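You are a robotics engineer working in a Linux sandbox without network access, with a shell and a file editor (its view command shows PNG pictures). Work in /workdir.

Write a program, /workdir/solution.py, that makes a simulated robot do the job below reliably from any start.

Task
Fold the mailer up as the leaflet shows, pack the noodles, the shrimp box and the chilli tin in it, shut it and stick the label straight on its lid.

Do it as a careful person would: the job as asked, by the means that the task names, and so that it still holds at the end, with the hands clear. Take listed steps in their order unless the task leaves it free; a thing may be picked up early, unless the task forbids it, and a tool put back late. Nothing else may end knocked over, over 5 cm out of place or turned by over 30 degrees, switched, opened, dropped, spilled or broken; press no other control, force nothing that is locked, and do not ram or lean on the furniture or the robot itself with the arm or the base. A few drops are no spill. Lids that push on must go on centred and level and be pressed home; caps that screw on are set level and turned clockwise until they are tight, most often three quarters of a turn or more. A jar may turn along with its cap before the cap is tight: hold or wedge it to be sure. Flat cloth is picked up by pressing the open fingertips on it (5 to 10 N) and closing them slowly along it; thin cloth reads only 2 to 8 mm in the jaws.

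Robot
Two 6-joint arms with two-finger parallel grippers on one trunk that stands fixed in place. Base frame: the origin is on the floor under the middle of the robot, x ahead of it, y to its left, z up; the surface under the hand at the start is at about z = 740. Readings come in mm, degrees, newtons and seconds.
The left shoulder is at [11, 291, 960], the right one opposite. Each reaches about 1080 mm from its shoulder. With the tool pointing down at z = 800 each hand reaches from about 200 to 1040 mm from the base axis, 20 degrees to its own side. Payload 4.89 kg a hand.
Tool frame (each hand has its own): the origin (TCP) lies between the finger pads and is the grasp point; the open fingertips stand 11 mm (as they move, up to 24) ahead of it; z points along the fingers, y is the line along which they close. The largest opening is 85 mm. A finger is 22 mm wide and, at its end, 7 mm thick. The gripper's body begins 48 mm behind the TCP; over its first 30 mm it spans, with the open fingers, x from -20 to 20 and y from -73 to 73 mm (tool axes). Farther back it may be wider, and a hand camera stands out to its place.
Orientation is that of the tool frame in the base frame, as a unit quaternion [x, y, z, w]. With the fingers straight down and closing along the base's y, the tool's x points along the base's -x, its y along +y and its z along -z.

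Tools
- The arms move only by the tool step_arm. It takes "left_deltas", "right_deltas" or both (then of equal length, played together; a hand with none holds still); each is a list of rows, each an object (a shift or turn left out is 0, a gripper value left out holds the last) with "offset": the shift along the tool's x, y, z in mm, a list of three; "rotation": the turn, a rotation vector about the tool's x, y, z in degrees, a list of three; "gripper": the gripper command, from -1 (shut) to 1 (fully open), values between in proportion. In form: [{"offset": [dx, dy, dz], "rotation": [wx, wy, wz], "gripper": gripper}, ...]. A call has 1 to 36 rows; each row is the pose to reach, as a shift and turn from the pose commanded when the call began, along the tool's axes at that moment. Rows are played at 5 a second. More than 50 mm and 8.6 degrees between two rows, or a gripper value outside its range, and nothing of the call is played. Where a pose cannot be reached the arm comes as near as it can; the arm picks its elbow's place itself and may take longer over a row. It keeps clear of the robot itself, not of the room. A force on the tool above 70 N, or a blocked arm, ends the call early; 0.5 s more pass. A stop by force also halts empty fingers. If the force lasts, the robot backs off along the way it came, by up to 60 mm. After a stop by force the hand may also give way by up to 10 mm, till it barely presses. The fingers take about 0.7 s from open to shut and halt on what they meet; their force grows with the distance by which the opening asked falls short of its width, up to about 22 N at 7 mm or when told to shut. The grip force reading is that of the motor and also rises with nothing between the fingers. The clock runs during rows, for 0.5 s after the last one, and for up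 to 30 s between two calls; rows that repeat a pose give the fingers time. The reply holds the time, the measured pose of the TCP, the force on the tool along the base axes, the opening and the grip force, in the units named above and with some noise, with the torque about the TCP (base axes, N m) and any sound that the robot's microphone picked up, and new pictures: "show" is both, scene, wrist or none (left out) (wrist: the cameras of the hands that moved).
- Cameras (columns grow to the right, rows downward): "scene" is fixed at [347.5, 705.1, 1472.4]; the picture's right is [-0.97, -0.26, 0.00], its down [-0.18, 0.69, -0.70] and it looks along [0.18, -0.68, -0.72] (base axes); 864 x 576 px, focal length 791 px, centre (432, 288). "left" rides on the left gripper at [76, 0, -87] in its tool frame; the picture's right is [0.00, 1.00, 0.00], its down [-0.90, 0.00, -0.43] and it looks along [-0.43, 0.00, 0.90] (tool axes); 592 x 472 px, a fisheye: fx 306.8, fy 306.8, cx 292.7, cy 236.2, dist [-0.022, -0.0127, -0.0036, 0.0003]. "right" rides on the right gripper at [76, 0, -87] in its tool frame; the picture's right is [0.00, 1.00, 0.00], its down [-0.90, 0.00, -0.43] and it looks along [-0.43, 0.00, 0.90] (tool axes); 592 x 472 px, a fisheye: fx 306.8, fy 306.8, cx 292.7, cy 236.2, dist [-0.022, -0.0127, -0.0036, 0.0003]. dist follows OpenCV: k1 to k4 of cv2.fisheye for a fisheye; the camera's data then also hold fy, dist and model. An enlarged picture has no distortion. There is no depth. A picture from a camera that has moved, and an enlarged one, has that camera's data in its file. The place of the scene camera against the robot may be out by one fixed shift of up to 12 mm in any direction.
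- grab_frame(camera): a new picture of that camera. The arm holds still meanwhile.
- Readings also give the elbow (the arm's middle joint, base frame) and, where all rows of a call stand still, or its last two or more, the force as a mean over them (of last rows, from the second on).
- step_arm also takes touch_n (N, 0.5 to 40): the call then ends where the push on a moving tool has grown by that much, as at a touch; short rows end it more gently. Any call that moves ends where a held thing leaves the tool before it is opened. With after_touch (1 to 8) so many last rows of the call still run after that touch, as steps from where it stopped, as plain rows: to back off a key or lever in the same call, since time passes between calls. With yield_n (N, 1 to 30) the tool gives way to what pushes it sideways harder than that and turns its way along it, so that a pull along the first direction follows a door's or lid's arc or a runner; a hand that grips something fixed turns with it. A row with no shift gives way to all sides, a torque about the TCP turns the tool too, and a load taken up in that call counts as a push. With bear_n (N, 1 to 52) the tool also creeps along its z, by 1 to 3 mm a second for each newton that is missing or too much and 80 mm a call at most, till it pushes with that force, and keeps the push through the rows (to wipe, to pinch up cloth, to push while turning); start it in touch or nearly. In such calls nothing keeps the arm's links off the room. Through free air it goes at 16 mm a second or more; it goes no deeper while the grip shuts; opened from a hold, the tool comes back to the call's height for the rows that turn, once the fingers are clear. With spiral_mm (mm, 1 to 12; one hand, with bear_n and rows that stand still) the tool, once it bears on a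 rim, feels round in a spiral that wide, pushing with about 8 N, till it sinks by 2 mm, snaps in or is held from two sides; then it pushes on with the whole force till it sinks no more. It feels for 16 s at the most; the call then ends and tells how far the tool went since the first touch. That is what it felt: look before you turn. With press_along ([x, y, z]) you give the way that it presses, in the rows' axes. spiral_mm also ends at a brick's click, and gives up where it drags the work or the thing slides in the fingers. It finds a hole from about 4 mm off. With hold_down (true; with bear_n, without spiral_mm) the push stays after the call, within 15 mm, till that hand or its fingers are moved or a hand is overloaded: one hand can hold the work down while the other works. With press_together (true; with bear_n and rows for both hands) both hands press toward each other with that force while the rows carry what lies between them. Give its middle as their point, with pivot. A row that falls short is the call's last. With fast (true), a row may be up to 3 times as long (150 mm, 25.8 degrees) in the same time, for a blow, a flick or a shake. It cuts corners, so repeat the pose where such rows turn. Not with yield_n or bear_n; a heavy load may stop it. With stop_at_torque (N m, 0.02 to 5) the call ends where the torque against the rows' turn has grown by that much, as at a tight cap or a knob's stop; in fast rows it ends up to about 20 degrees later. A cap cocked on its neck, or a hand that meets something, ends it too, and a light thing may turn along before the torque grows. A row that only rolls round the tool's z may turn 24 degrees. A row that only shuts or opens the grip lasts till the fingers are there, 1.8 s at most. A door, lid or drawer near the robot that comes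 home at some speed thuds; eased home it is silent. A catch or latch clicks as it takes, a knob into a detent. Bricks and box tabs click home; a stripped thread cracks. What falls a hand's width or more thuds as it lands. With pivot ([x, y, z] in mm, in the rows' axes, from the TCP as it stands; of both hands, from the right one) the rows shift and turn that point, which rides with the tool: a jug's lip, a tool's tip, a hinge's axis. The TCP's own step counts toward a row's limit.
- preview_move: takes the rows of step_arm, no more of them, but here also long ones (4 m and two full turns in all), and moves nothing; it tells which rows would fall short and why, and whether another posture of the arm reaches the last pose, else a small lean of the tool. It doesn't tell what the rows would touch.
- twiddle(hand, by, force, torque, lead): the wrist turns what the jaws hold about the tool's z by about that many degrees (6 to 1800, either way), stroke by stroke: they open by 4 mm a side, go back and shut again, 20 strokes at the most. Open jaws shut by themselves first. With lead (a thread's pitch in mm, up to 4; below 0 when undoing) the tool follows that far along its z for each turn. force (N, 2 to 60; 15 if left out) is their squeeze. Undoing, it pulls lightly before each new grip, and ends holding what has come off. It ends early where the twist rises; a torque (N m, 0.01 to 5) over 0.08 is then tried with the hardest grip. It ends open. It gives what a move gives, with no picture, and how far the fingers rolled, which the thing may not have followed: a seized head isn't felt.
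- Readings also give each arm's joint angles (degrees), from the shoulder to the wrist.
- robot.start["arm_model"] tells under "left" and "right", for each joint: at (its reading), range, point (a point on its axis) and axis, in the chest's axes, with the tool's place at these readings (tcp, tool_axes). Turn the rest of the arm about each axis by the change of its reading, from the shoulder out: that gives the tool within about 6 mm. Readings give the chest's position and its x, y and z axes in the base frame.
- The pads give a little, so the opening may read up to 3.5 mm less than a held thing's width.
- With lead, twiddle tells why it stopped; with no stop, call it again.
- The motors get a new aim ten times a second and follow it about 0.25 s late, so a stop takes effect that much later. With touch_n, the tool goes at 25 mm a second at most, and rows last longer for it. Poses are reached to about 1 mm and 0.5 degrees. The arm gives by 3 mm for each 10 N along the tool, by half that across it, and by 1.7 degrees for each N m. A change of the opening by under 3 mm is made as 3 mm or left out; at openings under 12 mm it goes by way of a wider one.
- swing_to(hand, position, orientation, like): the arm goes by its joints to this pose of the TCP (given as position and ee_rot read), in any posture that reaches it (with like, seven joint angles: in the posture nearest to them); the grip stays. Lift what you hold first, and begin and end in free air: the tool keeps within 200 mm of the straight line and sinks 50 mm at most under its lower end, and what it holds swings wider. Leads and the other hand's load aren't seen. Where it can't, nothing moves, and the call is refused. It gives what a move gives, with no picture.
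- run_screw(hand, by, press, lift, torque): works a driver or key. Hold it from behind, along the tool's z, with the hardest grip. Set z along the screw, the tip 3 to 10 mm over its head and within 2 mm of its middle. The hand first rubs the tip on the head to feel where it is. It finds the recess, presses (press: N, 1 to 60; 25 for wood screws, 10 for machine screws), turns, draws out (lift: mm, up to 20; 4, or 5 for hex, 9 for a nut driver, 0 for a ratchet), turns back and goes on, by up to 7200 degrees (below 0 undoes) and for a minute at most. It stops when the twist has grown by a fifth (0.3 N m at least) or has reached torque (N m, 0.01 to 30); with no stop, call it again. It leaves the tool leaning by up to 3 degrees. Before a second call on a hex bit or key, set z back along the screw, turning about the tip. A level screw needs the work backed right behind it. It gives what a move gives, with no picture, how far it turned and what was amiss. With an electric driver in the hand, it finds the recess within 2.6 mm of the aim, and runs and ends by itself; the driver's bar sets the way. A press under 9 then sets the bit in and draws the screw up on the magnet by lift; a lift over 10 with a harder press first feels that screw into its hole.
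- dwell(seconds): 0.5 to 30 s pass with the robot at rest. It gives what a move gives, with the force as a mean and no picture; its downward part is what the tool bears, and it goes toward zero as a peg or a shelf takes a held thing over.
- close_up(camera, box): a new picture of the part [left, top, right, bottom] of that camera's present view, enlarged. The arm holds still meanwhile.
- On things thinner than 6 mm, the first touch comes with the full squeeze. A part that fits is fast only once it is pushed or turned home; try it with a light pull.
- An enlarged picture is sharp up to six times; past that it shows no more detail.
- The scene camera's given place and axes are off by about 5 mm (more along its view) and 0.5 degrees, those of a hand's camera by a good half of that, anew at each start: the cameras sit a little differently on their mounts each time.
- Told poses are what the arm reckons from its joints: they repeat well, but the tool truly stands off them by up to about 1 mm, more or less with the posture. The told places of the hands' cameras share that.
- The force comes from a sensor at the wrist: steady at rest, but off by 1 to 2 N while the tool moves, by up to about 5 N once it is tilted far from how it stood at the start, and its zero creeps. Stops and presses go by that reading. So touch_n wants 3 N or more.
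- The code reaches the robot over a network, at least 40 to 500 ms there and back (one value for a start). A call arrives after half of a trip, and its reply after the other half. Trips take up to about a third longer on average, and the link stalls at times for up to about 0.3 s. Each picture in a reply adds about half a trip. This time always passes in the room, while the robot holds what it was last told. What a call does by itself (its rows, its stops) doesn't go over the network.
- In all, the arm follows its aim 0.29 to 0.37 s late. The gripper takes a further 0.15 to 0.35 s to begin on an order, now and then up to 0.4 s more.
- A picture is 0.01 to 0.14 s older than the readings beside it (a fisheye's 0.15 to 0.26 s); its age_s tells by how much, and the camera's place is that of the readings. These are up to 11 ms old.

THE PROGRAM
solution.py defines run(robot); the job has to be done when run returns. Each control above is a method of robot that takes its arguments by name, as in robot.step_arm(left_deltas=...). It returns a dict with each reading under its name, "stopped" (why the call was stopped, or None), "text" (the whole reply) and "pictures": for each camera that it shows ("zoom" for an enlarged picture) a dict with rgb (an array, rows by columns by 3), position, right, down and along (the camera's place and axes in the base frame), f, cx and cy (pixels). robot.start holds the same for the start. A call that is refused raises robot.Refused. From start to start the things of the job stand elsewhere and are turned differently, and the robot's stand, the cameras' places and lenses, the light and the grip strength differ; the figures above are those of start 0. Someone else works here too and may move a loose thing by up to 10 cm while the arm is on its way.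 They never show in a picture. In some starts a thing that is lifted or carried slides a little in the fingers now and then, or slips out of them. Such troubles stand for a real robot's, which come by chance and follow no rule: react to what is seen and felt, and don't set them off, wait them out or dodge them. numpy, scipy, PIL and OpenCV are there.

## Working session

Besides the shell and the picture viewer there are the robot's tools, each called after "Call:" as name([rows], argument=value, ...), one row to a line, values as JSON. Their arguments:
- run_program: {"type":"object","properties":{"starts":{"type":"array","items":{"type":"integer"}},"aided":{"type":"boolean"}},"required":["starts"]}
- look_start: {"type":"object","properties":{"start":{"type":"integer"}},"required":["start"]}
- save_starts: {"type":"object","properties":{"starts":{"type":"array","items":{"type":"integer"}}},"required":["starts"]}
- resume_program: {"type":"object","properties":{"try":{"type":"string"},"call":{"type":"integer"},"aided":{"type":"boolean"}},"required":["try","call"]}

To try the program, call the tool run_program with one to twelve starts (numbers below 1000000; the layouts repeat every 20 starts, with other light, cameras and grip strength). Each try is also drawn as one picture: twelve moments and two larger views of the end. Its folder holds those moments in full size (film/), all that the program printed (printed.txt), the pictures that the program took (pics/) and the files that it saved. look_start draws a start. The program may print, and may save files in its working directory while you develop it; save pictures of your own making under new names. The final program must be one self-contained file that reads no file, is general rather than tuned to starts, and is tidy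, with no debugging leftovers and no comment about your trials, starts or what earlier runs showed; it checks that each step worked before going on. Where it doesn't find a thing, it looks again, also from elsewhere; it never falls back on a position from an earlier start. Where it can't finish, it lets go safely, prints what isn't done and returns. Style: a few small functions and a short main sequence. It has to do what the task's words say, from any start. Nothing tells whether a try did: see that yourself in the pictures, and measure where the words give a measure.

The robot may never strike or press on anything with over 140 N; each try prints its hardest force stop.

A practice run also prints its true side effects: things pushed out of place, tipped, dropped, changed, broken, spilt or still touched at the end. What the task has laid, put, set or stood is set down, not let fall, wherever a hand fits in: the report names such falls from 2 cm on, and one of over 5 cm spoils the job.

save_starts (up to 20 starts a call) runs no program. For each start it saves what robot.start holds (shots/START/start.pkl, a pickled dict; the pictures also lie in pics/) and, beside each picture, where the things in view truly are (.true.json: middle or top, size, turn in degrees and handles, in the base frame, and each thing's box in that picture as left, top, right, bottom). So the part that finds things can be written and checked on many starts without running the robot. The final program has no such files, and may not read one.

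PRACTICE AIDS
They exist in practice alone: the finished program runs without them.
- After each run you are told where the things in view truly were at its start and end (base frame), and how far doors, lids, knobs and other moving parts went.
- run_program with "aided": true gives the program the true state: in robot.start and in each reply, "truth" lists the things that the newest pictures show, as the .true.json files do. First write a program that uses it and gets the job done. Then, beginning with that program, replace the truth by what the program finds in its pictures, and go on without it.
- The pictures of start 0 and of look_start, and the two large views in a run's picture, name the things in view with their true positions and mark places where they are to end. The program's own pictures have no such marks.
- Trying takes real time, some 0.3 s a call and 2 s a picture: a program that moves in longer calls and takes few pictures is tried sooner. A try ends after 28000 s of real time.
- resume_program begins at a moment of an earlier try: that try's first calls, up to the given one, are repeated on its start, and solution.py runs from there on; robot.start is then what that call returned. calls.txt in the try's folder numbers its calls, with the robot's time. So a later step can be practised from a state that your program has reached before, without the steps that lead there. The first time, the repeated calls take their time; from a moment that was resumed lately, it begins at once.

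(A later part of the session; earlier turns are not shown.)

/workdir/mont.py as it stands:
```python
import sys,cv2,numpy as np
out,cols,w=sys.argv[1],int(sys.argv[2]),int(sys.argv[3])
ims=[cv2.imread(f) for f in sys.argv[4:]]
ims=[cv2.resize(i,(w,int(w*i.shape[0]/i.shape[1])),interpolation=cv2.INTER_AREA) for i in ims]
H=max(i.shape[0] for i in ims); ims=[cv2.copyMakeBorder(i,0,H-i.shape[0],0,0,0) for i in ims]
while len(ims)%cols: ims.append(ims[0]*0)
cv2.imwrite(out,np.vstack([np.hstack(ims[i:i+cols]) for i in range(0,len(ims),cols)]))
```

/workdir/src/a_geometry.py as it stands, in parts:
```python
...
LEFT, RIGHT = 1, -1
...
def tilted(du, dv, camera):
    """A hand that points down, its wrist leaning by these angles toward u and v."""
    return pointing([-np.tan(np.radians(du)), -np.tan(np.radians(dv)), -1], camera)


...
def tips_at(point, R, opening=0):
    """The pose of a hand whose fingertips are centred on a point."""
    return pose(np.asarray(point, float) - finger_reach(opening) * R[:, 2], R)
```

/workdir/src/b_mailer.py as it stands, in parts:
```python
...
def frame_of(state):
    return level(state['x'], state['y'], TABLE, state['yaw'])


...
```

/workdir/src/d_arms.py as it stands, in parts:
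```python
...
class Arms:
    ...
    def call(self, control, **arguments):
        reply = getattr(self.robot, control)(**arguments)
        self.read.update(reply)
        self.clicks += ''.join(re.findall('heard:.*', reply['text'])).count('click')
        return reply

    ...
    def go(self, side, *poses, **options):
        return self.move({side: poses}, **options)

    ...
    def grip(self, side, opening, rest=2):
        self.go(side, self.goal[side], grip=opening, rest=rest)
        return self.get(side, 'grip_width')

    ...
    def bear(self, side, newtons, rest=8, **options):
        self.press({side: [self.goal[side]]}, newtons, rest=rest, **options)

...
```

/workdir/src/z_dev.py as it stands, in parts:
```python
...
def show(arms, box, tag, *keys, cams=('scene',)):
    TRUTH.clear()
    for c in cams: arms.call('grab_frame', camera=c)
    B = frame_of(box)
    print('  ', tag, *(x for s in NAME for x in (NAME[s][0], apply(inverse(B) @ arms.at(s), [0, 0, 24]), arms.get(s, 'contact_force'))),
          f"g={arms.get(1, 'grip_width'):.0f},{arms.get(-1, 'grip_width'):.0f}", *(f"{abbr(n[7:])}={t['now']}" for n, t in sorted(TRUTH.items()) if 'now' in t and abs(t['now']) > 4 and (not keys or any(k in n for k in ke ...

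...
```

```bash
cd /workdir && cat src/h_lid.py src/i_label.py src/j_main.py src/z_dev.py build.py; cat src/zz_extra.py
```

```text
# ---------------------------------------------------------------- shutting

def fold_wing(arms, box, side):
    """Sweeps a wing forward with one finger, then pinches it flat on the lid; it springs back square."""
    name, R = f'{NAME[side]} wing', tilted(0, side * 60, side * Y)
    steady(arms, box, -side)
    B = frame_of(box)

    def swept(angle, clear=0):
        P = placed(name, {'back wall': 90, 'lid': np.interp(angle, [0, 20, 50, 90], [0, 7, 7, 2]), name: angle})
        u, v = np.interp(angle, [40, 90], [182.5, 189.5]), np.interp(angle, [40, 90], [137, 129])
        finger = np.interp(angle, [0, 45, 90], [42.5, 39, 36.5]) * X + 11 * R[:, 0]
        return B @ tips_at(apply(P, [u, side * v, -1.5 - clear]) + finger, R, 60)

    def at(u, v):
        return B @ tips_at((u, side * v, 128), R, 60)

    arms.travel({side: back(swept(0, 8), 70)}, grip=60)
    arms.go(side, swept(0, 8))
    arms.go(side, *map(swept, range(10, 91, 10)), at(50, 80), at(55, 68), at(58.5, 58), step=15)
    arms.grip(side, 0, 4)
    arms.grip(side, 70, 1)
    arms.go(side, at(50, 75), at(45, 110), shift(at(45, 170), 40 * Z), step=30)
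    stand_by(arms, box, LEFT, RIGHT)
    inspect(arms, box, NAME, {name: 94})
    if box[name] < 80:
        raise Failed(f'the {name} does not stay folded')


def lid_folds(slope, flap=0):
    return {'back wall': 90, 'lid': 90 - slope, 'flap': flap}


def crease_flap(arms, box):
    """Pinches the flap and bends it forward, so that it leans out over the tray."""
    steady(arms, box, RIGHT)

    def bent(slope, flap):
        P = placed('flap', lid_folds(slope, flap))
        R = pointing(-spin(15 * P[:3, 2]) @ P[:3, 0], Y)
        return frame_of(box) @ tips_at(apply(P, [292.5, 10, 0]), R)

    start = 90 - box.get('lid', 0), box.get('flap', 0)
    arms.travel({LEFT: back(bent(*start), 50)}, grip=50)
    arms.pinch(LEFT, bent(*start))
    arms.go(LEFT, *(bent(90 + min(flap / 3, 20), flap) for flap in np.linspace(start[1], 82, 13)), rest=2)
    arms.go(LEFT, bent(100, 65), bent(92, 55))
    arms.let_go(LEFT, 40)
    stand_by(arms, box, LEFT)
    inspect(arms, box, [LEFT], {'lid': 0, 'flap': 39})
    if box['flap'] < 25:
        raise Failed('the flap does not stay bent')


CUP = 52


def finger_on(name, folds, u, lean, end):
    """The left hand, open by CUP, with its front (-1) or rear (1) fingertip on the outside of a panel."""
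    P, R = placed(name, folds), tilted(-lean, 4, Y)
    way = end * np.sign(R[0, 1])
    corners = np.array([[x * a, way * (CUP / 2 + y), z] for x, y, z in ((11, 0, 0), (11, 6.5, 0), (7, 12.5, -6))
                        for a in (-1, 1)]) @ R.T
    lowest = corners[np.argmax(corners @ P[:3, 2])]
    return tips_at(apply(P, [u, 25, -1.5]) - lowest * [1, 0, 1], R, CUP)


def shut_lid(arms, box):
    """Cups the flap and the lid in the open hand, tucks the flap behind the front wall, and presses."""
    steady(arms, box, RIGHT)
    B = frame_of(box)

    def cupped(slope, flap):
        lean = np.degrees(np.arcsin((43 * np.sin(np.radians(flap)) + 2) / CUP)) - slope
        return B @ finger_on('flap', lid_folds(slope, flap), 297.5, max(lean, 0), -1)

    slopes = 85, 76, 68, 60, 53, 47, 41, 26
    flaps = 52, 66, 80, 93, 104, 112, 116, 116
    first = min(85, 90 - box['lid'] - 4)
    arms.travel({LEFT: shift(cupped(first, box['flap']), (15, 0, 25))}, grip=CUP)
    arms.go(LEFT, *(cupped(s, np.interp(s, slopes[::-1], flaps[::-1])) for s in np.linspace(first, 26, 24)), step=8)
    arms.go(LEFT, *(B @ finger_on('lid', lid_folds(slope), 134.5 + u, 25, 1)
                    for slope, u in ((24, 80), (20, 92), (12, 100), (2, 104))), step=8)
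    arms.bear(LEFT, 12)
    arms.rise(LEFT, 90)
    arms.travel({side: B @ pose((0, side * 200, 200), tilted(0, side * 20, side * Y)) for side in NAME},
                z=TABLE + 200, grip=85)
    outcomes = [box | {'lid': lid, 'flap': flap} for lid, flap in ((91, 88), (82, 92), (72, 98), (55, 50))]
    box.update(fit_mailer([arms.look(side) for side in NAME], outcomes, {}))
    if box['lid'] < 85:
        raise Failed('the lid does not stay shut')
# ---------------------------------------------------------------- labelling

LABEL_ON_LID = level(-1, -22, 75, 0)


def label_grip(turn, dip=35):
    """The left hand, turned to come from the left, on the label's near left corner, which it bends up by dip."""
    aside = np.sin(np.radians(turn))
    flat = tips_at((-26.3 - 11 * aside, 30 - 4 * aside, 0), spin(-turn * Z) @ pointing(X, -Y))
    return about(-15.3 * X, dip * Y) @ flat


def take_label(arms):
    """Pinches the label where it juts out from the feeder and peels it off. Returns the hand's turn."""
    label = arms.seen['label']
    arms.travel({LEFT: pose((label['x'] - 20, label['y'] + 15, FEEDER + 110), tilted(0, 0, -Y))}, grip=38)
    L = thing_frame(find(arms, 'label', [arms.look(LEFT)]))

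    def way(turn):
        return [L @ shift(label_grip(turn), d) for d in ((-24, 0, 60), (-24, 0, 0), (0, 0, 0))]

    turn = next((t for t in (0, 30, 45, 60) if arms.reaches(LEFT, way(t))), None)
    if turn is None:
        raise Failed('the label is out of reach')
    above, before, grip = way(turn)
    arms.fly({LEFT: above})
    arms.go(LEFT, before, step=20)
    if arms.go(LEFT, grip, step=5, touch_n=6):
        raise Failed('the fingers do not get round the label')
    arms.grip(LEFT, 0, 3)
    arms.go(LEFT, shift(grip, L[:3, :3] @ (1, -2, 14)), step=2)
    arms.go(LEFT, shift(grip, L[:3, :3] @ (1, -2, 90)), step=15)
    return turn


def lay_label(arms, L, turn):
    """Sets the far edge of the hanging label on the lid, and swings the rest down about that edge."""
    def held(height):
        ahead = 61.3 - np.sqrt(61.3 ** 2 - min(height, 47) ** 2)
        return L @ shift(label_grip(turn, np.interp(height, [1, 36], [55, 35])), (ahead, 0, height))

    for T in (arms.goal[LEFT], held(90)):
        arms.fly({LEFT: shift(T, max(0, 570 - T[0, 3]) * X)})
    arms.go(LEFT, held(90), held(70))
    arms.go(LEFT, *map(held, (54, 47, 42, 36, 30, 23, 15, 5, 1)), step=5, rest=1)
    arms.let_go(RIGHT, 60)
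    arms.travel({RIGHT: L @ tips_at((5, -25, 50), tilted(0, -35, -Y))}, z=TABLE + 140, grip=0)
    arms.hold_down(RIGHT, L @ tips_at((5, -5, 3), tilted(0, -35, -Y)), 12)
    arms.grip(LEFT, 12, 3)
    arms.go(LEFT, back(held(1), 30), step=3)
    arms.go(LEFT, back(held(1), 70), step=8)


def smooth_label(arms, L):
    """Presses the label down all over with the shut right hand."""
    for u, v in product((-31, 0, 31), (-31, 0, 31)):
        tips = L @ tips_at((u, v, 0), tilted(0, -10, -Y))
        arms.go(RIGHT, raised(arms.goal[RIGHT], tips[2, 3] + 20), shift(tips, 20 * Z), shift(tips, 8 * Z))
        arms.go(RIGHT, shift(tips, -5 * Z), step=4, touch_n=8)


def stick_label(arms, box):
    steady(arms, box, RIGHT)
    L = frame_of(box) @ LABEL_ON_LID
    lay_label(arms, L, take_label(arms))
    stand_by(arms, box, LEFT)
    smooth_label(arms, L)
    stand_by(arms, box, RIGHT)
    wanted = {'x': L[0, 3], 'y': L[1, 3], 'z': L[2, 3], 'yaw': yaw_of(L)}
    if not any(settle_label(arms.look(side), wanted) for side in NAME):
        raise Failed('the label is not seen straight on the lid')
# ---------------------------------------------------------------- the job

def retreat(arms):
    """Sets down what a hand carries, lets go and draws both hands clear."""
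    for side in NAME:
        with suppress(Failed):
            if arms.loads.pop(side, None):
                arms.go(side, shift(arms.goal[side], -150 * Z), step=5, touch_n=5)
            if arms.goal[side][2, 3] < CLEAR:
                arms.let_go(side, min(arms.get(side, 'grip_width') + 15, 85))
                arms.go(side, raised(arms.goal[side], CLEAR))


def attempt(arms, box, step, *arguments):
    """Does a step; if it fails, lets go, sees how the mailer stands now and tries again."""
    for tries_left in (2, 1, 0):
        try:
            return step(arms, box, *arguments)
        except Failed as trouble:
            print(f'Trouble: {trouble}.')
            retreat(arms)
            if not tries_left:
                raise
        if box:
            stand_by(arms, box, LEFT, RIGHT)
            inspect(arms, box, NAME, {name: box[name] for name in PANELS if name in box})


def plan(edge, low, high):
    """The steps of the job, given the table's edge and the range of y that is free."""
    middle = (low + high) / 2
    x, y = max(edge + 120, 440), min(low + 290, middle + 25)
    return {
        'fold the front wall': (fold_front, edge, y),
        'fold the back wall': (fold_back, x),
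        'fold the right side': (fold_side, RIGHT, x, y),
        'fold the left side': (fold_side, LEFT, x, min(y, high - 330)),
        'place the tray': (place_tray, max(edge + 140, 450), middle),
        'pack the noodles': (pack, 'noodles', 3),
        'pack the shrimp box': (pack, 'shrimp box', 20),
        'pack the chilli tin': (pack, 'chilli tin', 36),
        'fold the right wing': (fold_wing, RIGHT),
        'fold the left wing': (fold_wing, LEFT),
        'crease the flap': (crease_flap,),
        'shut the lid': (shut_lid,),
        'stick on the label': (stick_label,),
    }


def run(robot):
    arms, box = Arms(robot), {}
    steps = plan(0, 0, 0)
    try:
        steps = plan(*attempt(arms, box, survey))
        for name in list(steps):
            attempt(arms, box, *steps[name])
            del steps[name]
    except (Failed, robot.Refused) as trouble:
        retreat(arms)
        print(f"Stopped, as {trouble}. Not done: {', '.join(steps)}.")
# ================================================================ development only
import time, traceback
np.set_printoptions(precision=1, suppress=True, linewidth=200)
TRUTH, CALLS = {}, [0]
import builtins
def print(*a):
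    line = ' '.join(map(str, a)); open('log.txt', 'a').write(line + '\n')
    if LOUD or line.startswith(('Trouble', 'GAVE', 'end ', 'RESULT')): builtins.print(*((CALLS[0], STEP[0]) if not LOUD else ()), line)
LOUD, STEP = False, ['']
_call, _inspect, _attempt, _spot, _misfit = Arms.call, inspect, attempt, spot, misfit

def call(self, control, **a):
    r = _call(self, control, **a); CALLS[0] += 1
    for t in r.get('truth') or []: TRUTH[t['name']] = t
    if r['stopped'] and 'as was asked' not in r['stopped']: print('    stop', CALLS[0], r['stopped'][:100])
    for l in r['text'].split('\n'):
        if 'out of reach' in l or 'heard' in l: print('    ', CALLS[0], l[:200])
    return r
Arms.call = call

def reaches(self, side, poses):
    text = self.robot.preview_move(**{f'{NAME[side]}_deltas': deltas(self.goal[side], poses)})['text']; CALLS[0] += 1
    print('    preview', text[:300].replace('\n', ' | '))
    return REACH(text)
REACH = lambda text: 'every row is in reach' in text
Arms.reaches = reaches

def tname(n): return 'mailer ' + {'flap': 'tuck flap'}.get(n, n.replace('wing', 'lid wing'))
def abbr(k): return ''.join(w[0] for w in k.split()).upper() if ' ' in k else k
LAST = [0]
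def misfit(v, s):
    LAST.append(_misfit(v, s)); STATES.append(s)
    return LAST[-1]
STATES = []

def inspect(arms, box, sides, expected=()):
    TRUTH.clear(); LAST.clear(); STATES.clear(); t0 = time.process_time()
    try: B = _inspect(arms, box, sides, expected)
    except Failed:
        print('    misfit', CALLS[0], np.round(LAST, 3).tolist(), {abbr(k): round(x) for k, x in STATES[np.argmin(LAST)].items() if isinstance(k, str)}); raise
    m = TRUTH.get('mailer')
    err = np.array([box['x'] - m['centre'][0], box['y'] - m['centre'][1], (box['yaw'] - m['yaw']) % 180 - 90]) if m else ''
    print('  see', CALLS[0], np.array([box[k] for k in ('x', 'y', 'yaw')]), 'err', err, f'mf {min(LAST):.3f}/{len(LAST)} {time.process_time() - t0:.1f}s',
          *(f"{abbr(k)}={box[k]:.0f}/{TRUTH.get(tname(k), {}).get('now', '?')}" for k in dict(expected)))
    return B

def spot(name, view):
    r = _spot(name, view); t = TRUTH.get(name)
    print('  spot', CALLS[0], name, r and np.array([r['x'], r['y'], r['z'], r['yaw'], r['merit']]), r and t and np.array([r['x'] - t['centre'][0], r['y'] - t['centre'][1], (r['yaw'] - t['yaw'] + 45) % 90 - 45]))
    return r

_fit = fit_mailer
def fit_mailer(views, guesses, spread):
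    if not spread: LAST.clear(); STATES.clear()
    r = _fit(views, guesses, spread)
    if not spread: print('  lidcheck', np.round(LAST, 3), r.get('lid'), TRUTH.get('mailer lid', {}).get('now'))
    return r

def show(arms, box, tag, *keys, cams=('scene',)):
    TRUTH.clear()
    for c in cams: arms.call('grab_frame', camera=c)
    B = frame_of(box)
    print('  ', tag, *(x for s in NAME for x in (NAME[s][0], apply(inverse(B) @ arms.at(s), [0, 0, 24]), arms.get(s, 'contact_force'))),
          f"g={arms.get(1, 'grip_width'):.0f},{arms.get(-1, 'grip_width'):.0f}", *(f"{abbr(n[7:])}={t['now']}" for n, t in sorted(TRUTH.items()) if 'now' in t and abs(t['now']) > 4 and (not keys or any(k in n for k in keys))))

def attempt(arms, box, step, *a):
    STEP[0] = step.__name__ + str(a[:1])
    print(f"== {step.__name__} {a and np.array(a)} call {CALLS[0]} t {arms.read.get('t')}")
    r = _attempt(arms, box, step, *a) if RETRY else step(arms, box, *a)
    if r: STATE['plan'] = [float(x) for x in r]; print('  plan', np.array(r), 'mounts', np.array([[arms.mounts[s, i] for i in range(6)] for s in NAME]).round(1).tolist())
    STATE.update(seen={n: {k: float(x) for k, x in t.items()} for n, t in arms.seen.items()}, box={k: float(x) for k, x in box.items()}, mounts={k: float(x) for k, x in arms.mounts.items()})
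    open('states.txt', 'a').write(repr((CALLS[0], step.__name__, STATE)) + '\n')
    return r

STATE = {}
def run(robot):
    if RESUME:
        CALLS[0] = RESUME[0] + 1; STATE.update(RESUME[2]); robot.start.update(robot.dwell(seconds=0.5))
    arms, box = Arms(robot), dict(STATE.get('box', {}))
    arms.mounts.update(STATE.get('mounts', {})); arms.seen.update(STATE.get('seen', {}))
    if RESUME:
        arms.unsure.update(NAME); [arms.reckon(s) for s in NAME]
    try:
        steps = list(plan(*(STATE.get('plan') or attempt(arms, box, survey))).values())
        for i in STEPS: attempt(arms, box, *steps[i])
        EXTRA(arms, box)
        if 12 in STEPS:
            for c in ('scene', 'left', 'right'): arms.call('grab_frame', camera=c)
            if 'label' in TRUTH and 'mailer lid' in TRUTH:
                a, b = (np.array(TRUTH[f'mailer {s} wall top']['centre']) for s in ('left', 'right'))
                yaw = np.degrees(np.arctan2(b[0] - a[0], a[1] - b[1])); M = inverse(level(*(a + b)[:2] / 2, TABLE, yaw))
                print('RESULT label', apply(M, TRUTH['label']['centre']), round(TRUTH['label']['yaw'] + 90 - yaw, 1), 'lid', TRUTH['mailer lid']['now'])
    except (Failed, robot.Refused) as trouble:
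        print('GAVE UP', trouble, [f'{f.name}:{f.lineno}' for f in traceback.extract_tb(trouble.__traceback__)[3:]])
    print('end call', CALLS[0], 't', arms.read.get('t'))
RETRY = True
EXTRA = lambda arms, box: None
"build.py final | build.py STEPS [run_dir call] : STEPS is a python expression"
import sys,glob,os
src='\n\n'.join(open(f).read() for f in sorted(glob.glob('/workdir/src/[a-y]_*.py')))
if sys.argv[1]!='final':
    res=None
    if len(sys.argv)>3:
        res=[r for r in map(eval,open(glob.glob(f'/workdir/runs/{sys.argv[2]}*/states.txt')[0])) if r[0]<=int(sys.argv[3])][-1]; res=(int(sys.argv[3]),*res[1:])
    src+='\n\n'+open('/workdir/src/z_dev.py').read()+f'\nSTEPS = {list(eval(sys.argv[1]))}\nRESUME = {res!r}\n'
    if os.path.exists('/workdir/src/zz_extra.py'): src+=open('/workdir/src/zz_extra.py').read()
compile(src,'solution.py','exec'); open('/workdir/solution.py','w').write(src); print(len(src.split('\n')),'lines')
LOUD = True
def EXTRA(arms, box):
    box.update(BOX); B = frame_of(box); side = RIGHT
    def S(tag): show(arms, box, tag, 'right inner', 'right outer', 'right wall', 'back wall', cams=('scene', 'right', 'left'))
    def astride(v, h):
        return B @ tips_at((22, side * v, h), tilted(-30, 0, -X))
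    arms.go(side, astride(94.7, 20))
    arms.grip(side, 26, 1)
    arms.go(side, *(astride(v, h) for v, h in ((99, 24), (102, 28), (105, 32), (105, 35))), step=3, rest=1)
    arms.go(side, astride(95, 35), grip=0, rest=3); S('shut')
    arms.grip(side, 12.5, 2); S('12.5')
    arms.go(side, astride(95, 15), step=3, touch_n=8); S('down')
    for n in (15, 25, 35, 45):
        arms.bear(side, n, 6); S(str(n))
        if arms.clicks: return
    arms.grip(side, 0, 3); S('shut')
    arms.bear(side, 50, 12); S('50')
BOX = dict(x=440.9, y=84.9, yaw=-0.2)
```

```bash
cd /workdir && cat runs/065_start8/log.txt; ls runs/065_start8/pics | head -80; cat tmp/sel.py; cat runs/063_start8/log.txt | head -60
```

```text
   shut l [-60.9  45.7  47.7] [-0.5  3.1  5.8] r [ 22.2 -95.5  33.2] [-0.2 -0.7 -0.8] g=3,9 BW=85.8 RIW=110.7 ROW=90.0 RWT=69.4
   12.5 l [-61.   45.5  47.1] [ 2.2 -0.4  4.2] r [ 21.6 -94.   34.7] [-2.7  3.4 -2.1] g=3,13 BW=85.8 RIW=105.0 ROW=89.7 RWT=70.4
   down l [-60.8  45.1  47.6] [1.7 1.8 0.7] r [ 22.  -94.2  32.5] [-1.5  1.2 -2.7] g=3,13 BW=85.8 RIW=105.0 ROW=89.7 RWT=70.4
   15 l [-60.8  45.   47.2] [ 1.9  0.  -2.7] r [ 22.1 -93.5  21.7] [-2.3  1.8  9.1] g=3,14 BW=85.7 RIW=105.2 ROW=89.7 RWT=70.3
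   25 l [-60.9  45.   47.2] [ 1.4  1.7 -1.5] r [ 21.9 -93.8  20.6] [-2.7 -0.4 24.5] g=3,14 BW=85.7 RIW=105.2 ROW=89.7 RWT=70.4
   35 l [-60.9  45.   47.2] [ 2.   1.5 -1.7] r [ 21.8 -93.8  20.2] [-5.1  0.4 34.5] g=3,14 BW=85.7 RIW=105.3 ROW=89.7 RWT=70.5
   45 l [-61.   45.   47.2] [ 1.9  1.5 -1.9] r [ 21.6 -93.6  19.9] [-5.1 -0.9 44.1] g=3,14 BW=85.7 RIW=105.3 ROW=89.7 RWT=70.5
   shut l [-61.2  44.9  47.3] [-0.1  3.6  0.3] r [ 21.3 -94.7  19.4] [-3.  -3.9 49.6] g=3,11 BW=85.7 RIW=108.8 ROW=89.9 RWT=69.6
   50 l [-61.1  45.   47.4] [-1.5  1.7  1.5] r [ 21.1 -94.7  19.1] [-2.3  0.4 42.8] g=3,11 BW=85.7 RIW=109.3 ROW=89.9 RWT=69.5
end call 140 t 249.8
135_scene.json
135_scene.png
136_right.json
136_right.png
137_left.json
137_left.png
139_scene.json
139_scene.png
140_right.json
140_right.png
141_left.json
141_left.png
143_scene.json
143_scene.png
144_right.json
144_right.png
145_left.json
145_left.png
147_scene.json
147_scene.png
148_right.json
148_right.png
149_left.json
149_left.png
151_scene.json
151_scene.png
152_right.json
152_right.png
153_left.json
153_left.png
155_scene.json
155_scene.png
156_right.json
156_right.png
157_left.json
157_left.png
159_scene.json
159_scene.png
160_right.json
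160_right.png
161_left.json
161_left.png
163_scene.json
163_scene.png
164_right.json
164_right.png
165_left.json
165_left.png
167_scene.json
167_scene.png
168_right.json
168_right.png
169_left.json
169_left.png
"sel.py cols width run:n ... -> tmp/o.png"
import sys,glob,os
fs=[glob.glob(f"/workdir/runs/{a.split(':')[0]}*/pics/{int(a.split(':')[1]):03d}_*.png")[0] for a in sys.argv[3:]]
os.system(f"python /workdir/mont.py /workdir/tmp/o.png {sys.argv[1]} {sys.argv[2]} "+' '.join(fs))
== survey () call 0 t 0.0
  spot 6 label [533.6 469.4 815.   -0.9 106. ] [1.6 1.4 0.1]
  spot 6 noodles [ 560.  -304.   750.    -2.     0.8] [ 4. -5.  1.]
  spot 6 shrimp box [ 470.  -289.   750.    -6.     0.9] [ 1. -2.  2.]
  spot 6 chilli tin [ 380. -286.  750.    0.    1.] [-1. -1.  5.]
  plan [ 284.  -204.   408.9] mounts [[1.2, -2.7, 3.8, -0.1, -0.0, 0.2], [3.2, 2.8, 4.1, -0.2, -0.1, 0.2]]
== fold_front [284  86] call 7 t 12.4
  lidcheck [0.] None None
  see 10 [441.4  50.8 -26.3] err [ 1.4 -0.2 -0.3] mf 0.002/1 0.3s
  lidcheck [0.4 0. ] None None
  see 19 [407.7  83.7  -5.9] err [1.7 0.7 0.1] mf 0.009/2 0.7s
  lidcheck [0.] None None
  see 22 [398.5  84.9  -2.2] err [ 1.5 -0.1 -0.2] mf 0.013/1 0.3s
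  lidcheck [0.] None None
  see 25 [395.6  86.   -0.7] err [ 1.6  0.  -0.7] mf 0.015/1 0.3s
  lidcheck [0.] None 0.0
  see 28 [394.6  86.7   0. ] err [0.6 0.7 0. ] mf 0.001/1 0.1s
  see 38 [398.3  85.6   1. ] err [ 0.3 -0.4  0. ] mf 0.000/1 0.5s FW=82/81.8 LFE=-33/-31.6 RFE=-32/-31.6
== fold_back [440] call 38 t 75.4
  see 40 [398.6  86.7   1. ] err [ 0.6  0.7 -0. ] mf 0.000/1 0.2s
  see 56 [438.9  86.6   1.1] err [-1.1 -0.4  0.1] mf 0.000/1 0.6s tip=13/? BW=13/? FW=76/76.3
  see 58 [439.1  86.3   1.1] err [-0.9 -0.7  0.1] mf 0.000/1 0.2s
  see 62 [439.3  86.3   1.1] err [ 1.3 -0.7  0.1] mf 0.000/1 0.2s BW=12/12.4
  see 72 [438.4  87.    1.3] err [0.4 0.  0.3] mf 0.001/1 0.5s BW=88/? FW=80/? LBE=-21/-20.8 RBE=-22/-20.8
== fold_side [ -1 440  86] call 72 t 159.2
  see 74 [439.   87.6   1.1] err [1.  0.6 0.1] mf 0.001/1 0.2s
  see 79 [440.9  84.9  -0.2] err [ 0.9  0.9 -0.2] mf 0.001/1 0.3s
Trouble: the right tabs do not click in.
    misfit 137 [0.12600000202655792, 0.12600000202655792, 0.12600000202655792, 0.12600000202655792, 0.12600000202655792, 0.12600000202655792, 0.12600000202655792, 0.12600000202655792, 0.12600000202655792, 0.12600000202655792] {'x': 435, 'y': 83, 'yaw': -4, 'FW': 82, 'LFE': -33, 'RFE': 90, 'tip': 0, 'BW': 85, 'LBE': -16, 'RBE': 87}
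GAVE UP the mailer is not seen in the shape that it should have ['inspect:1220', 'inspect:613', 'fit_mailer:1237', 'fit_mailer:335']
end call 137 t 289.0
```

```bash
cd /workdir && python tmp/sel.py 3 592 065:167 065:168 065:169 065:135 065:136 065:137
```

```text
(no output)
```

View /workdir/tmp/o.png

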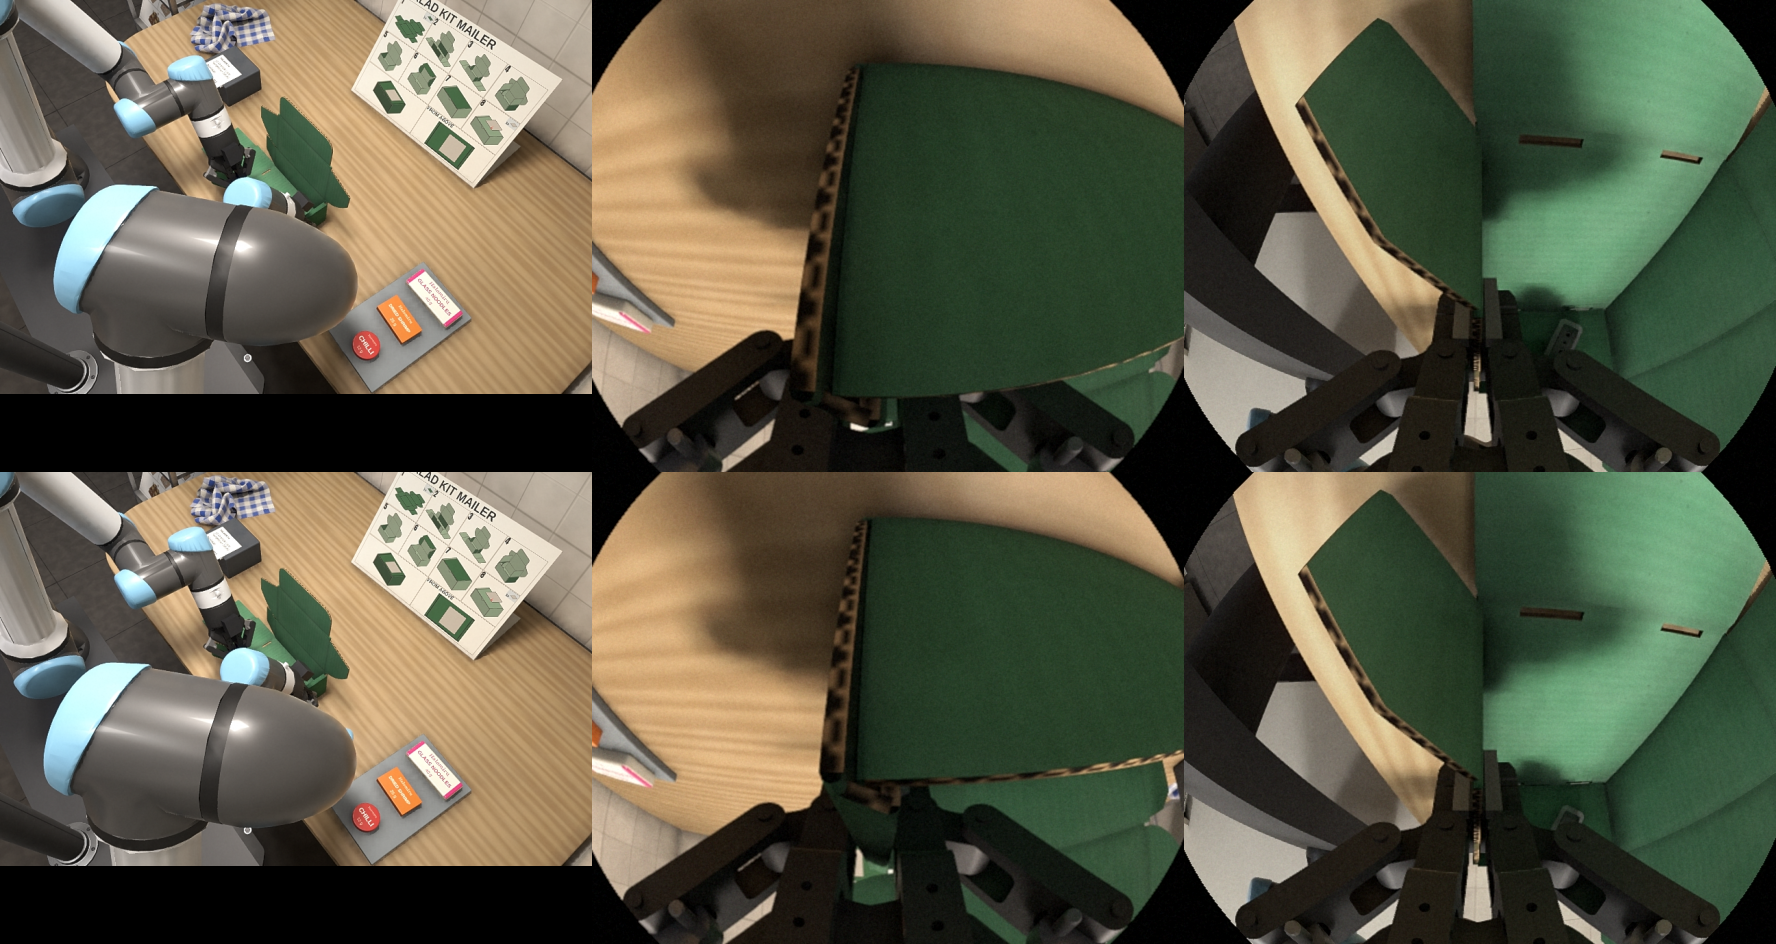

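```bash
cd /workdir && cat > src/zz_extra.py <<'E'
LOUD = True
def EXTRA(arms, box):
    box.update(BOX); B = frame_of(box); side = RIGHT
    def S(tag): show(arms, box, tag, 'right inner', 'right outer', 'right wall', 'back wall', cams=('scene', 'right', 'left'))
    def astride(v, h):
        return B @ tips_at((22, side * v, h), tilted(-30, 0, -X))
    arms.go(side, astride(94.7, 20))
    arms.grip(side, 26, 1)
    arms.go(side, *(astride(v, h) for v, h in ((99, 24), (102, 28), (105, 32), (105, 35))), step=3, rest=1); S('dragged')
    arms.go(side, astride(95, 35), grip=14, rest=2); S('14')
    arms.go(side, astride(95, 23), rest=1); S('down')
    arms.grip(side, 0, 3); S('shut')
    arms.bear(side, 50, 12); S('50')
    arms.call('close_up', camera='left', box=[280, 270, 400, 370])
    if arms.clicks: return
    arms.grip(side, 13, 4); S('loose')
    arms.call('close_up', camera='left', box=[280, 270, 400, 370])
BOX = dict(x=440.9, y=84.9, yaw=-0.2)
E
python build.py '[]' 063_start8 100
```

```text
1301 lines
```

Call:
resume_program(try="063_start8", call=100, aided=true)

```text
start 8: the program ran to its end; ended at 243 s after 24 calls; force stops 0; side effects: kit box front is still touched; kit box right side is still touched; kit box right roll is still touched; kit box right inner is still touched; picture: runs/066_start8/film.png
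truly, at the start (base frame, mm): mailer middle [440.0, 51.0, 741.0], turned -116.0 degrees; noodles middle [556.0, -299.0, 758.0], turned -93.0 degrees; mailer inside top [444.0, 49.0, 743.0], turned -116.0 degrees; shrimp box middle [469.0, -287.0, 758.0], turned -98.0 degrees; chilli tin middle [381.0, -285.0, 758.0], turned -95.0 degrees; label middle [532.0, 468.0, 815.0], turned -91.0 degrees; mailer left back ear middle [581.0, 119.0, 741.0], turned to 0.0 degrees (shut 90.0, open 0.0); mailer left outer wall middle [500.0, 172.0, 741.0], turned to 0.0 degrees (shut 90.0, open 0.0); mailer left wall top middle [517.0, 208.0, 741.0], turned to 0.0 degrees (shut 90.0, open 0.0); mailer left inner wall middle [534.0, 243.0, 741.0], turned to 0.0 degrees (shut 90.0, open 0.0); mailer back wall middle [529.0, 8.0, 741.0], turned to -0.0 degrees (shut 90.0, open 0.0); mailer left lid wing middle [665.0, 68.0, 741.0], turned to 0.0 degrees (shut 90.0, open 0.0); mailer left front ear middle [407.0, 204.0, 741.0], turned to -0.0 degrees (shut 90.0, open 0.0); mailer lid middle [615.0, -35.0, 741.0], turned to -0.0 degrees (shut 90.0, open 0.0); goods board middle [468.0, -292.0, 745.0], turned -95.0 degrees; mailer front wall middle [353.0, 94.0, 741.0], turned to 0.0 degrees (shut 90.0, open 0.0)
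truly, at the end (base frame, mm): mailer middle [440.0, 85.0, 742.0], turned -90.0 degrees; noodles middle [556.0, -299.0, 758.0], turned -93.0 degrees; mailer inside top [444.0, 85.0, 743.0], turned -90.0 degrees; shrimp box middle [469.0, -287.0, 758.0], turned -98.0 degrees; chilli tin middle [381.0, -285.0, 758.0], turned -95.0 degrees; label middle [532.0, 468.0, 815.0], turned -91.0 degrees; mailer right outer wall middle [439.0, -13.0, 778.0], turned to 89.9 degrees (shut 90.0, open 0.0); mailer right inner wall middle [440.0, -7.0, 778.0], turned to 88.7 degrees (shut 90.0, open 0.0); mailer right back ear middle [475.0, -10.0, 778.0], turned to 89.6 degrees (shut 90.0, open 0.0); mailer right wall top middle [439.0, -10.0, 814.0], turned to 91.8 degrees (shut 90.0, open 0.0); mailer right front ear middle [406.0, -10.0, 776.0], turned to 89.6 degrees (shut 90.0, open 0.0); mailer front wall middle [379.0, 86.0, 778.0], turned to 91.1 degrees (shut 90.0, open 0.0); mailer left front ear middle [366.0, 204.0, 777.0], turned to -31.3 degrees (shut 90.0, open 0.0); mailer back wall middle [503.0, 85.0, 778.0], turned to 87.9 degrees (shut 90.0, open 0.0); mailer right lid wing middle [504.0, -30.0, 874.0], turned to 1.4 degrees (shut 90.0, open 0.0); mailer left outer wall middle [441.0, 220.0, 742.0], turned to 0.5 degrees (shut 90.0, open 0.0)
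truly, parts that move: mailer left back ear turns from 90 (shut) to 0 (open) degrees: 0 at the start, 0 to 0 on the way, 0 at the end; mailer left outer wall turns from 90 (shut) to 0 (open) degrees: 0 at the start, 0 to 1.3 on the way, 0.5 at the end; mailer left wall top turns from 90 (shut) to 0 (open) degrees: 0 at the start, 0 to 0 on the way, 0 at the end; mailer left inner wall turns from 90 (shut) to 0 (open) degrees: 0 at the start, 0 to 0 on the way, 0 at the end; mailer back wall turns from 90 (shut) to 0 (open) degrees: -0 at the start, -0 to 87.9 on the way, 87.9 at the end; mailer left lid wing turns from 90 (shut) to 0 (open) degrees: 0 at the start, 0 to 0 on the way, 0 at the end; mailer left front ear turns from 90 (shut) to 0 (open) degrees: -0 at the start, -31.3 to -0 on the way, -31.3 at the end; mailer lid turns from 90 (shut) to 0 (open) degrees: -0 at the start, -0 to 0.7 on the way, 0.7 at the end
   dragged l [-60.   42.7  48.6] [ 3.7 -6.4  6.7] r [  21.  -102.5   33.5] [-3.3  8.9 -5.3] g=3,28 BW=85.9 RIW=98.2 ROW=89.4 RWT=74.1
   14 l [-60.5  44.5  48.2] [1.4 0.4 6.7] r [ 22.2 -94.1  34.2] [-1.6  2.  -1.3] g=3,17 BW=85.9 RIW=98.6 ROW=89.4 RWT=73.9
   down l [-60.7  44.7  47.2] [-0.2 -2.1  4.8] r [ 22.3 -93.9  28.7] [-1.5  3.   8.7] g=3,17 BW=85.9 RIW=98.7 ROW=89.4 RWT=73.9
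   shut l [-60.9  45.7  47.2] [-1.3  2.3  4.5] r [ 22.3 -95.4  27.6] [-1.6 -2.8  8.5] g=3,10 BW=85.8 RIW=107.9 ROW=90.0 RWT=72.2
     120 heard: click, click
   50 l [-61.4  45.9  47.2] [-0.8  5.5  1. ] r [ 22.3 -94.9  19. ] [-6.5 -5.5 47.6] g=3,9 BW=87.9 RIW=89.1 ROW=89.9 RWT=91.4
end call 124 t 242.8
```

```bash
cd /workdir && cat > src/zz_extra.py <<'E'
LOUD = True
def EXTRA(arms, box):
    box.update(BOX); B = frame_of(box); side = RIGHT
    def S(tag): show(arms, box, tag, 'right inner', 'right outer', 'right wall', 'back wall', cams=('scene', 'right', 'left'))
    def astride(v, h):
        return B @ tips_at((22, side * v, h), tilted(-30, 0, -X))
    arms.go(side, astride(94.7, 20))
    arms.grip(side, 26, 1)
    arms.go(side, *(astride(v, h) for v, h in ((99, 24), (102, 28), (105, 32), (105, 35))), step=3, rest=1)
    arms.go(side, astride(95, 35), grip=0, rest=3); S('shut')
    arms.grip(side, 24, 1)
    arms.go(side, astride(95, 23), rest=1); S('down')
    arms.grip(side, 0, 3); S('shut')
    arms.bear(side, 50, 12); S('50')
    if arms.clicks: return
    arms.grip(side, 13, 4); S('loose')
    arms.call('close_up', camera='left', box=[280, 270, 400, 370])
BOX = dict(x=440.9, y=84.9, yaw=-0.2)
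E
python build.py '[]' 063_start8 100
```

```text
1301 lines
```

Call:
resume_program(try="063_start8", call=100, aided=true)

```text
start 8: the program ran to its end; ended at 243 s after 26 calls; force stops 0; side effects: kit box front is still touched; kit box right roll is still touched; picture: runs/067_start8/film.png
truly, at the start (base frame, mm): mailer middle [440.0, 51.0, 741.0], turned -116.0 degrees; noodles middle [556.0, -299.0, 758.0], turned -93.0 degrees; mailer inside top [444.0, 49.0, 743.0], turned -116.0 degrees; shrimp box middle [469.0, -287.0, 758.0], turned -98.0 degrees; chilli tin middle [381.0, -285.0, 758.0], turned -95.0 degrees; label middle [532.0, 468.0, 815.0], turned -91.0 degrees; mailer left back ear middle [581.0, 119.0, 741.0], turned to 0.0 degrees (shut 90.0, open 0.0); mailer left outer wall middle [500.0, 172.0, 741.0], turned to 0.0 degrees (shut 90.0, open 0.0); mailer left wall top middle [517.0, 208.0, 741.0], turned to 0.0 degrees (shut 90.0, open 0.0); mailer left inner wall middle [534.0, 243.0, 741.0], turned to 0.0 degrees (shut 90.0, open 0.0); mailer back wall middle [529.0, 8.0, 741.0], turned to -0.0 degrees (shut 90.0, open 0.0); mailer left lid wing middle [665.0, 68.0, 741.0], turned to 0.0 degrees (shut 90.0, open 0.0); mailer left front ear middle [407.0, 204.0, 741.0], turned to -0.0 degrees (shut 90.0, open 0.0); mailer lid middle [615.0, -35.0, 741.0], turned to -0.0 degrees (shut 90.0, open 0.0); goods board middle [468.0, -292.0, 745.0], turned -95.0 degrees; mailer front wall middle [353.0, 94.0, 741.0], turned to 0.0 degrees (shut 90.0, open 0.0)
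truly, at the end (base frame, mm): mailer middle [441.0, 85.0, 742.0], turned -90.0 degrees; noodles middle [556.0, -299.0, 758.0], turned -93.0 degrees; mailer inside top [445.0, 85.0, 743.0], turned -90.0 degrees; shrimp box middle [469.0, -287.0, 758.0], turned -98.0 degrees; chilli tin middle [381.0, -285.0, 758.0], turned -95.0 degrees; label middle [532.0, 468.0, 815.0], turned -91.0 degrees; mailer right inner wall middle [440.0, -6.0, 780.0], turned to 104.0 degrees (shut 90.0, open 0.0); mailer right outer wall middle [440.0, -14.0, 778.0], turned to 89.8 degrees (shut 90.0, open 0.0); mailer right back ear middle [477.0, -10.0, 779.0], turned to 89.6 degrees (shut 90.0, open 0.0); mailer right wall top middle [440.0, -10.0, 816.0], turned to 75.3 degrees (shut 90.0, open 0.0); mailer right front ear middle [407.0, -10.0, 776.0], turned to 89.6 degrees (shut 90.0, open 0.0); mailer front wall middle [380.0, 85.0, 778.0], turned to 91.1 degrees (shut 90.0, open 0.0); mailer left front ear middle [366.0, 204.0, 777.0], turned to -31.3 degrees (shut 90.0, open 0.0); mailer back wall middle [505.0, 85.0, 778.0], turned to 85.5 degrees (shut 90.0, open 0.0); mailer right lid wing middle [511.0, -30.0, 874.0], turned to 1.4 degrees (shut 90.0, open 0.0); mailer left outer wall middle [442.0, 220.0, 742.0], turned to 0.4 degrees (shut 90.0, open 0.0)
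truly, parts that move: mailer left back ear turns from 90 (shut) to 0 (open) degrees: 0 at the start, 0 to 0 on the way, 0 at the end; mailer left outer wall turns from 90 (shut) to 0 (open) degrees: 0 at the start, 0 to 1.3 on the way, 0.4 at the end; mailer left wall top turns from 90 (shut) to 0 (open) degrees: 0 at the start, 0 to 0 on the way, 0 at the end; mailer left inner wall turns from 90 (shut) to 0 (open) degrees: 0 at the start, 0 to 0 on the way, 0 at the end; mailer back wall turns from 90 (shut) to 0 (open) degrees: -0 at the start, -0 to 85.9 on the way, 85.5 at the end; mailer left lid wing turns from 90 (shut) to 0 (open) degrees: 0 at the start, 0 to 0 on the way, 0 at the end; mailer left front ear turns from 90 (shut) to 0 (open) degrees: -0 at the start, -31.3 to -0 on the way, -31.3 at the end; mailer lid turns from 90 (shut) to 0 (open) degrees: -0 at the start, -0 to 0.7 on the way, 0.7 at the end
   shut l [-60.9  45.7  47.7] [-0.5  3.1  5.8] r [ 22.2 -95.5  33.2] [-0.2 -0.7 -0.8] g=3,9 BW=85.8 RIW=110.7 ROW=90.0 RWT=69.4
   down l [-60.9  45.4  47.1] [0.5 2.7 4.5] r [ 21.9 -94.8  22.8] [-2.6  1.9  0.4] g=3,24 BW=85.7 RIW=99.1 ROW=89.4 RWT=72.8
   shut l [-61.   45.9  47.1] [0.1 2.3 0.9] r [ 21.9 -94.8  23. ] [-0.8  0.5 -0.3] g=3,9 BW=85.6 RIW=111.1 ROW=90.0 RWT=68.9
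   50 l [-61.   45.8  47.1] [ 2.7  3.5 -0.4] r [ 22.3 -94.8  22.7] [-6.  -7.6 49.2] g=3,9 BW=85.6 RIW=109.8 ROW=89.9 RWT=70.3
   loose l [-60.6  45.5  47. ] [1.6 0.8 2.2] r [ 22.  -95.   22.5] [-3.1  1.4 -0.4] g=3,13 BW=85.5 RIW=104.0 ROW=89.8 RWT=75.2
end call 126 t 242.4
```

```bash
cd /workdir && python - <<'E'
s=open('src/zz_extra.py').read()
s=s.replace("""    arms.bear(side, 50, 12); S('50')
    if arms.clicks: return
    arms.grip(side, 13, 4); S('loose')
    arms.call('close_up', camera='left', box=[280, 270, 400, 370])
""","""    arms.bear(side, 45, 10); S('45')
    if arms.clicks: return
    arms.bear(side, 45, 14, grip=13); S('loose 45')
""")
open('src/zz_extra.py','w').write(s)
E
cat src/zz_extra.py; python build.py '[]' 063_start8 100
```

```text
LOUD = True
def EXTRA(arms, box):
    box.update(BOX); B = frame_of(box); side = RIGHT
    def S(tag): show(arms, box, tag, 'right inner', 'right outer', 'right wall', 'back wall', cams=('scene', 'right', 'left'))
    def astride(v, h):
        return B @ tips_at((22, side * v, h), tilted(-30, 0, -X))
    arms.go(side, astride(94.7, 20))
    arms.grip(side, 26, 1)
    arms.go(side, *(astride(v, h) for v, h in ((99, 24), (102, 28), (105, 32), (105, 35))), step=3, rest=1)
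    arms.go(side, astride(95, 35), grip=0, rest=3); S('shut')
    arms.grip(side, 24, 1)
    arms.go(side, astride(95, 23), rest=1); S('down')
    arms.grip(side, 0, 3); S('shut')
    arms.bear(side, 45, 10); S('45')
    if arms.clicks: return
    arms.bear(side, 45, 14, grip=13); S('loose 45')
BOX = dict(x=440.9, y=84.9, yaw=-0.2)
1300 lines
```

Call:
resume_program(try="063_start8", call=100, aided=true)

```text
start 8: the program ran to its end; ended at 244 s after 25 calls; force stops 0; side effects: kit box front is still touched; kit box right side is still touched; kit box right roll is still touched; picture: runs/068_start8/film.png
truly, at the start (base frame, mm): mailer middle [440.0, 51.0, 741.0], turned -116.0 degrees; noodles middle [556.0, -299.0, 758.0], turned -93.0 degrees; mailer inside top [444.0, 49.0, 743.0], turned -116.0 degrees; shrimp box middle [469.0, -287.0, 758.0], turned -98.0 degrees; chilli tin middle [381.0, -285.0, 758.0], turned -95.0 degrees; label middle [532.0, 468.0, 815.0], turned -91.0 degrees; mailer left back ear middle [581.0, 119.0, 741.0], turned to 0.0 degrees (shut 90.0, open 0.0); mailer left outer wall middle [500.0, 172.0, 741.0], turned to 0.0 degrees (shut 90.0, open 0.0); mailer left wall top middle [517.0, 208.0, 741.0], turned to 0.0 degrees (shut 90.0, open 0.0); mailer left inner wall middle [534.0, 243.0, 741.0], turned to 0.0 degrees (shut 90.0, open 0.0); mailer back wall middle [529.0, 8.0, 741.0], turned to -0.0 degrees (shut 90.0, open 0.0); mailer left lid wing middle [665.0, 68.0, 741.0], turned to 0.0 degrees (shut 90.0, open 0.0); mailer left front ear middle [407.0, 204.0, 741.0], turned to -0.0 degrees (shut 90.0, open 0.0); mailer lid middle [615.0, -35.0, 741.0], turned to -0.0 degrees (shut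 90.0, open 0.0); goods board middle [468.0, -292.0, 745.0], turned -95.0 degrees; mailer front wall middle [353.0, 94.0, 741.0], turned to 0.0 degrees (shut 90.0, open 0.0)
truly, at the end (base frame, mm): mailer middle [441.0, 85.0, 742.0], turned -90.0 degrees; noodles middle [556.0, -299.0, 758.0], turned -93.0 degrees; mailer inside top [445.0, 85.0, 743.0], turned -90.0 degrees; shrimp box middle [469.0, -287.0, 758.0], turned -98.0 degrees; chilli tin middle [381.0, -285.0, 758.0], turned -95.0 degrees; label middle [532.0, 468.0, 815.0], turned -91.0 degrees; mailer right inner wall middle [441.0, -6.0, 778.0], turned to 85.9 degrees (shut 90.0, open 0.0); mailer right outer wall middle [441.0, -13.0, 778.0], turned to 90.2 degrees (shut 90.0, open 0.0); mailer right back ear middle [476.0, -10.0, 778.0], turned to 89.8 degrees (shut 90.0, open 0.0); mailer right wall top middle [441.0, -9.0, 814.0], turned to 94.4 degrees (shut 90.0, open 0.0); mailer right front ear middle [408.0, -10.0, 776.0], turned to 89.8 degrees (shut 90.0, open 0.0); mailer front wall middle [380.0, 85.0, 778.0], turned to 91.1 degrees (shut 90.0, open 0.0); mailer left front ear middle [366.0, 204.0, 777.0], turned to -31.3 degrees (shut 90.0, open 0.0); mailer back wall middle [504.0, 85.0, 778.0], turned to 87.9 degrees (shut 90.0, open 0.0); mailer right lid wing middle [505.0, -29.0, 875.0], turned to 1.4 degrees (shut 90.0, open 0.0); mailer left outer wall middle [441.0, 220.0, 742.0], turned to 0.4 degrees (shut 90.0, open 0.0)
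truly, parts that move: mailer left back ear turns from 90 (shut) to 0 (open) degrees: 0 at the start, 0 to 0 on the way, 0 at the end; mailer left outer wall turns from 90 (shut) to 0 (open) degrees: 0 at the start, 0 to 1.2 on the way, 0.4 at the end; mailer left wall top turns from 90 (shut) to 0 (open) degrees: 0 at the start, 0 to 0 on the way, 0 at the end; mailer left inner wall turns from 90 (shut) to 0 (open) degrees: 0 at the start, 0 to 0 on the way, 0 at the end; mailer back wall turns from 90 (shut) to 0 (open) degrees: -0 at the start, -0 to 87.9 on the way, 87.9 at the end; mailer left lid wing turns from 90 (shut) to 0 (open) degrees: 0 at the start, 0 to 0 on the way, 0 at the end; mailer left front ear turns from 90 (shut) to 0 (open) degrees: -0 at the start, -31.3 to -0 on the way, -31.3 at the end; mailer lid turns from 90 (shut) to 0 (open) degrees: -0 at the start, -0 to 0.7 on the way, 0.7 at the end
   shut l [-60.6  45.6  47.7] [0.3 3.5 4.7] r [ 22.5 -95.5  33.2] [ 0.1 -0.6 -0.9] g=3,9 BW=85.8 RIW=110.7 ROW=90.0 RWT=69.4
   down l [-60.4  45.2  47.2] [0.5 1.9 4.1] r [ 22.2 -94.4  23.1] [-2.5  2.6  0.2] g=3,24 BW=85.7 RIW=98.0 ROW=89.4 RWT=73.1
   shut l [-60.4  46.   47.2] [-0.7  6.1  4.1] r [ 22.5 -94.8  23.3] [-2.2 -0.4  2.7] g=3,9 BW=85.7 RIW=111.0 ROW=90.0 RWT=69.1
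   45 l [-60.4  45.8  47.3] [1.6 5.5 1.2] r [ 22.8 -94.6  23. ] [-5.3 -6.6 44.1] g=3,9 BW=85.7 RIW=110.3 ROW=90.0 RWT=69.8
     122 heard: click, click
   loose 45 l [-60.6  45.7  47.2] [0.5 5.2 1.6] r [ 19.6 -92.7  16.8] [-8.  -0.9 44.9] g=3,13 BW=87.9 RIW=85.9 ROW=90.2 RWT=94.4
end call 125 t 243.6
```

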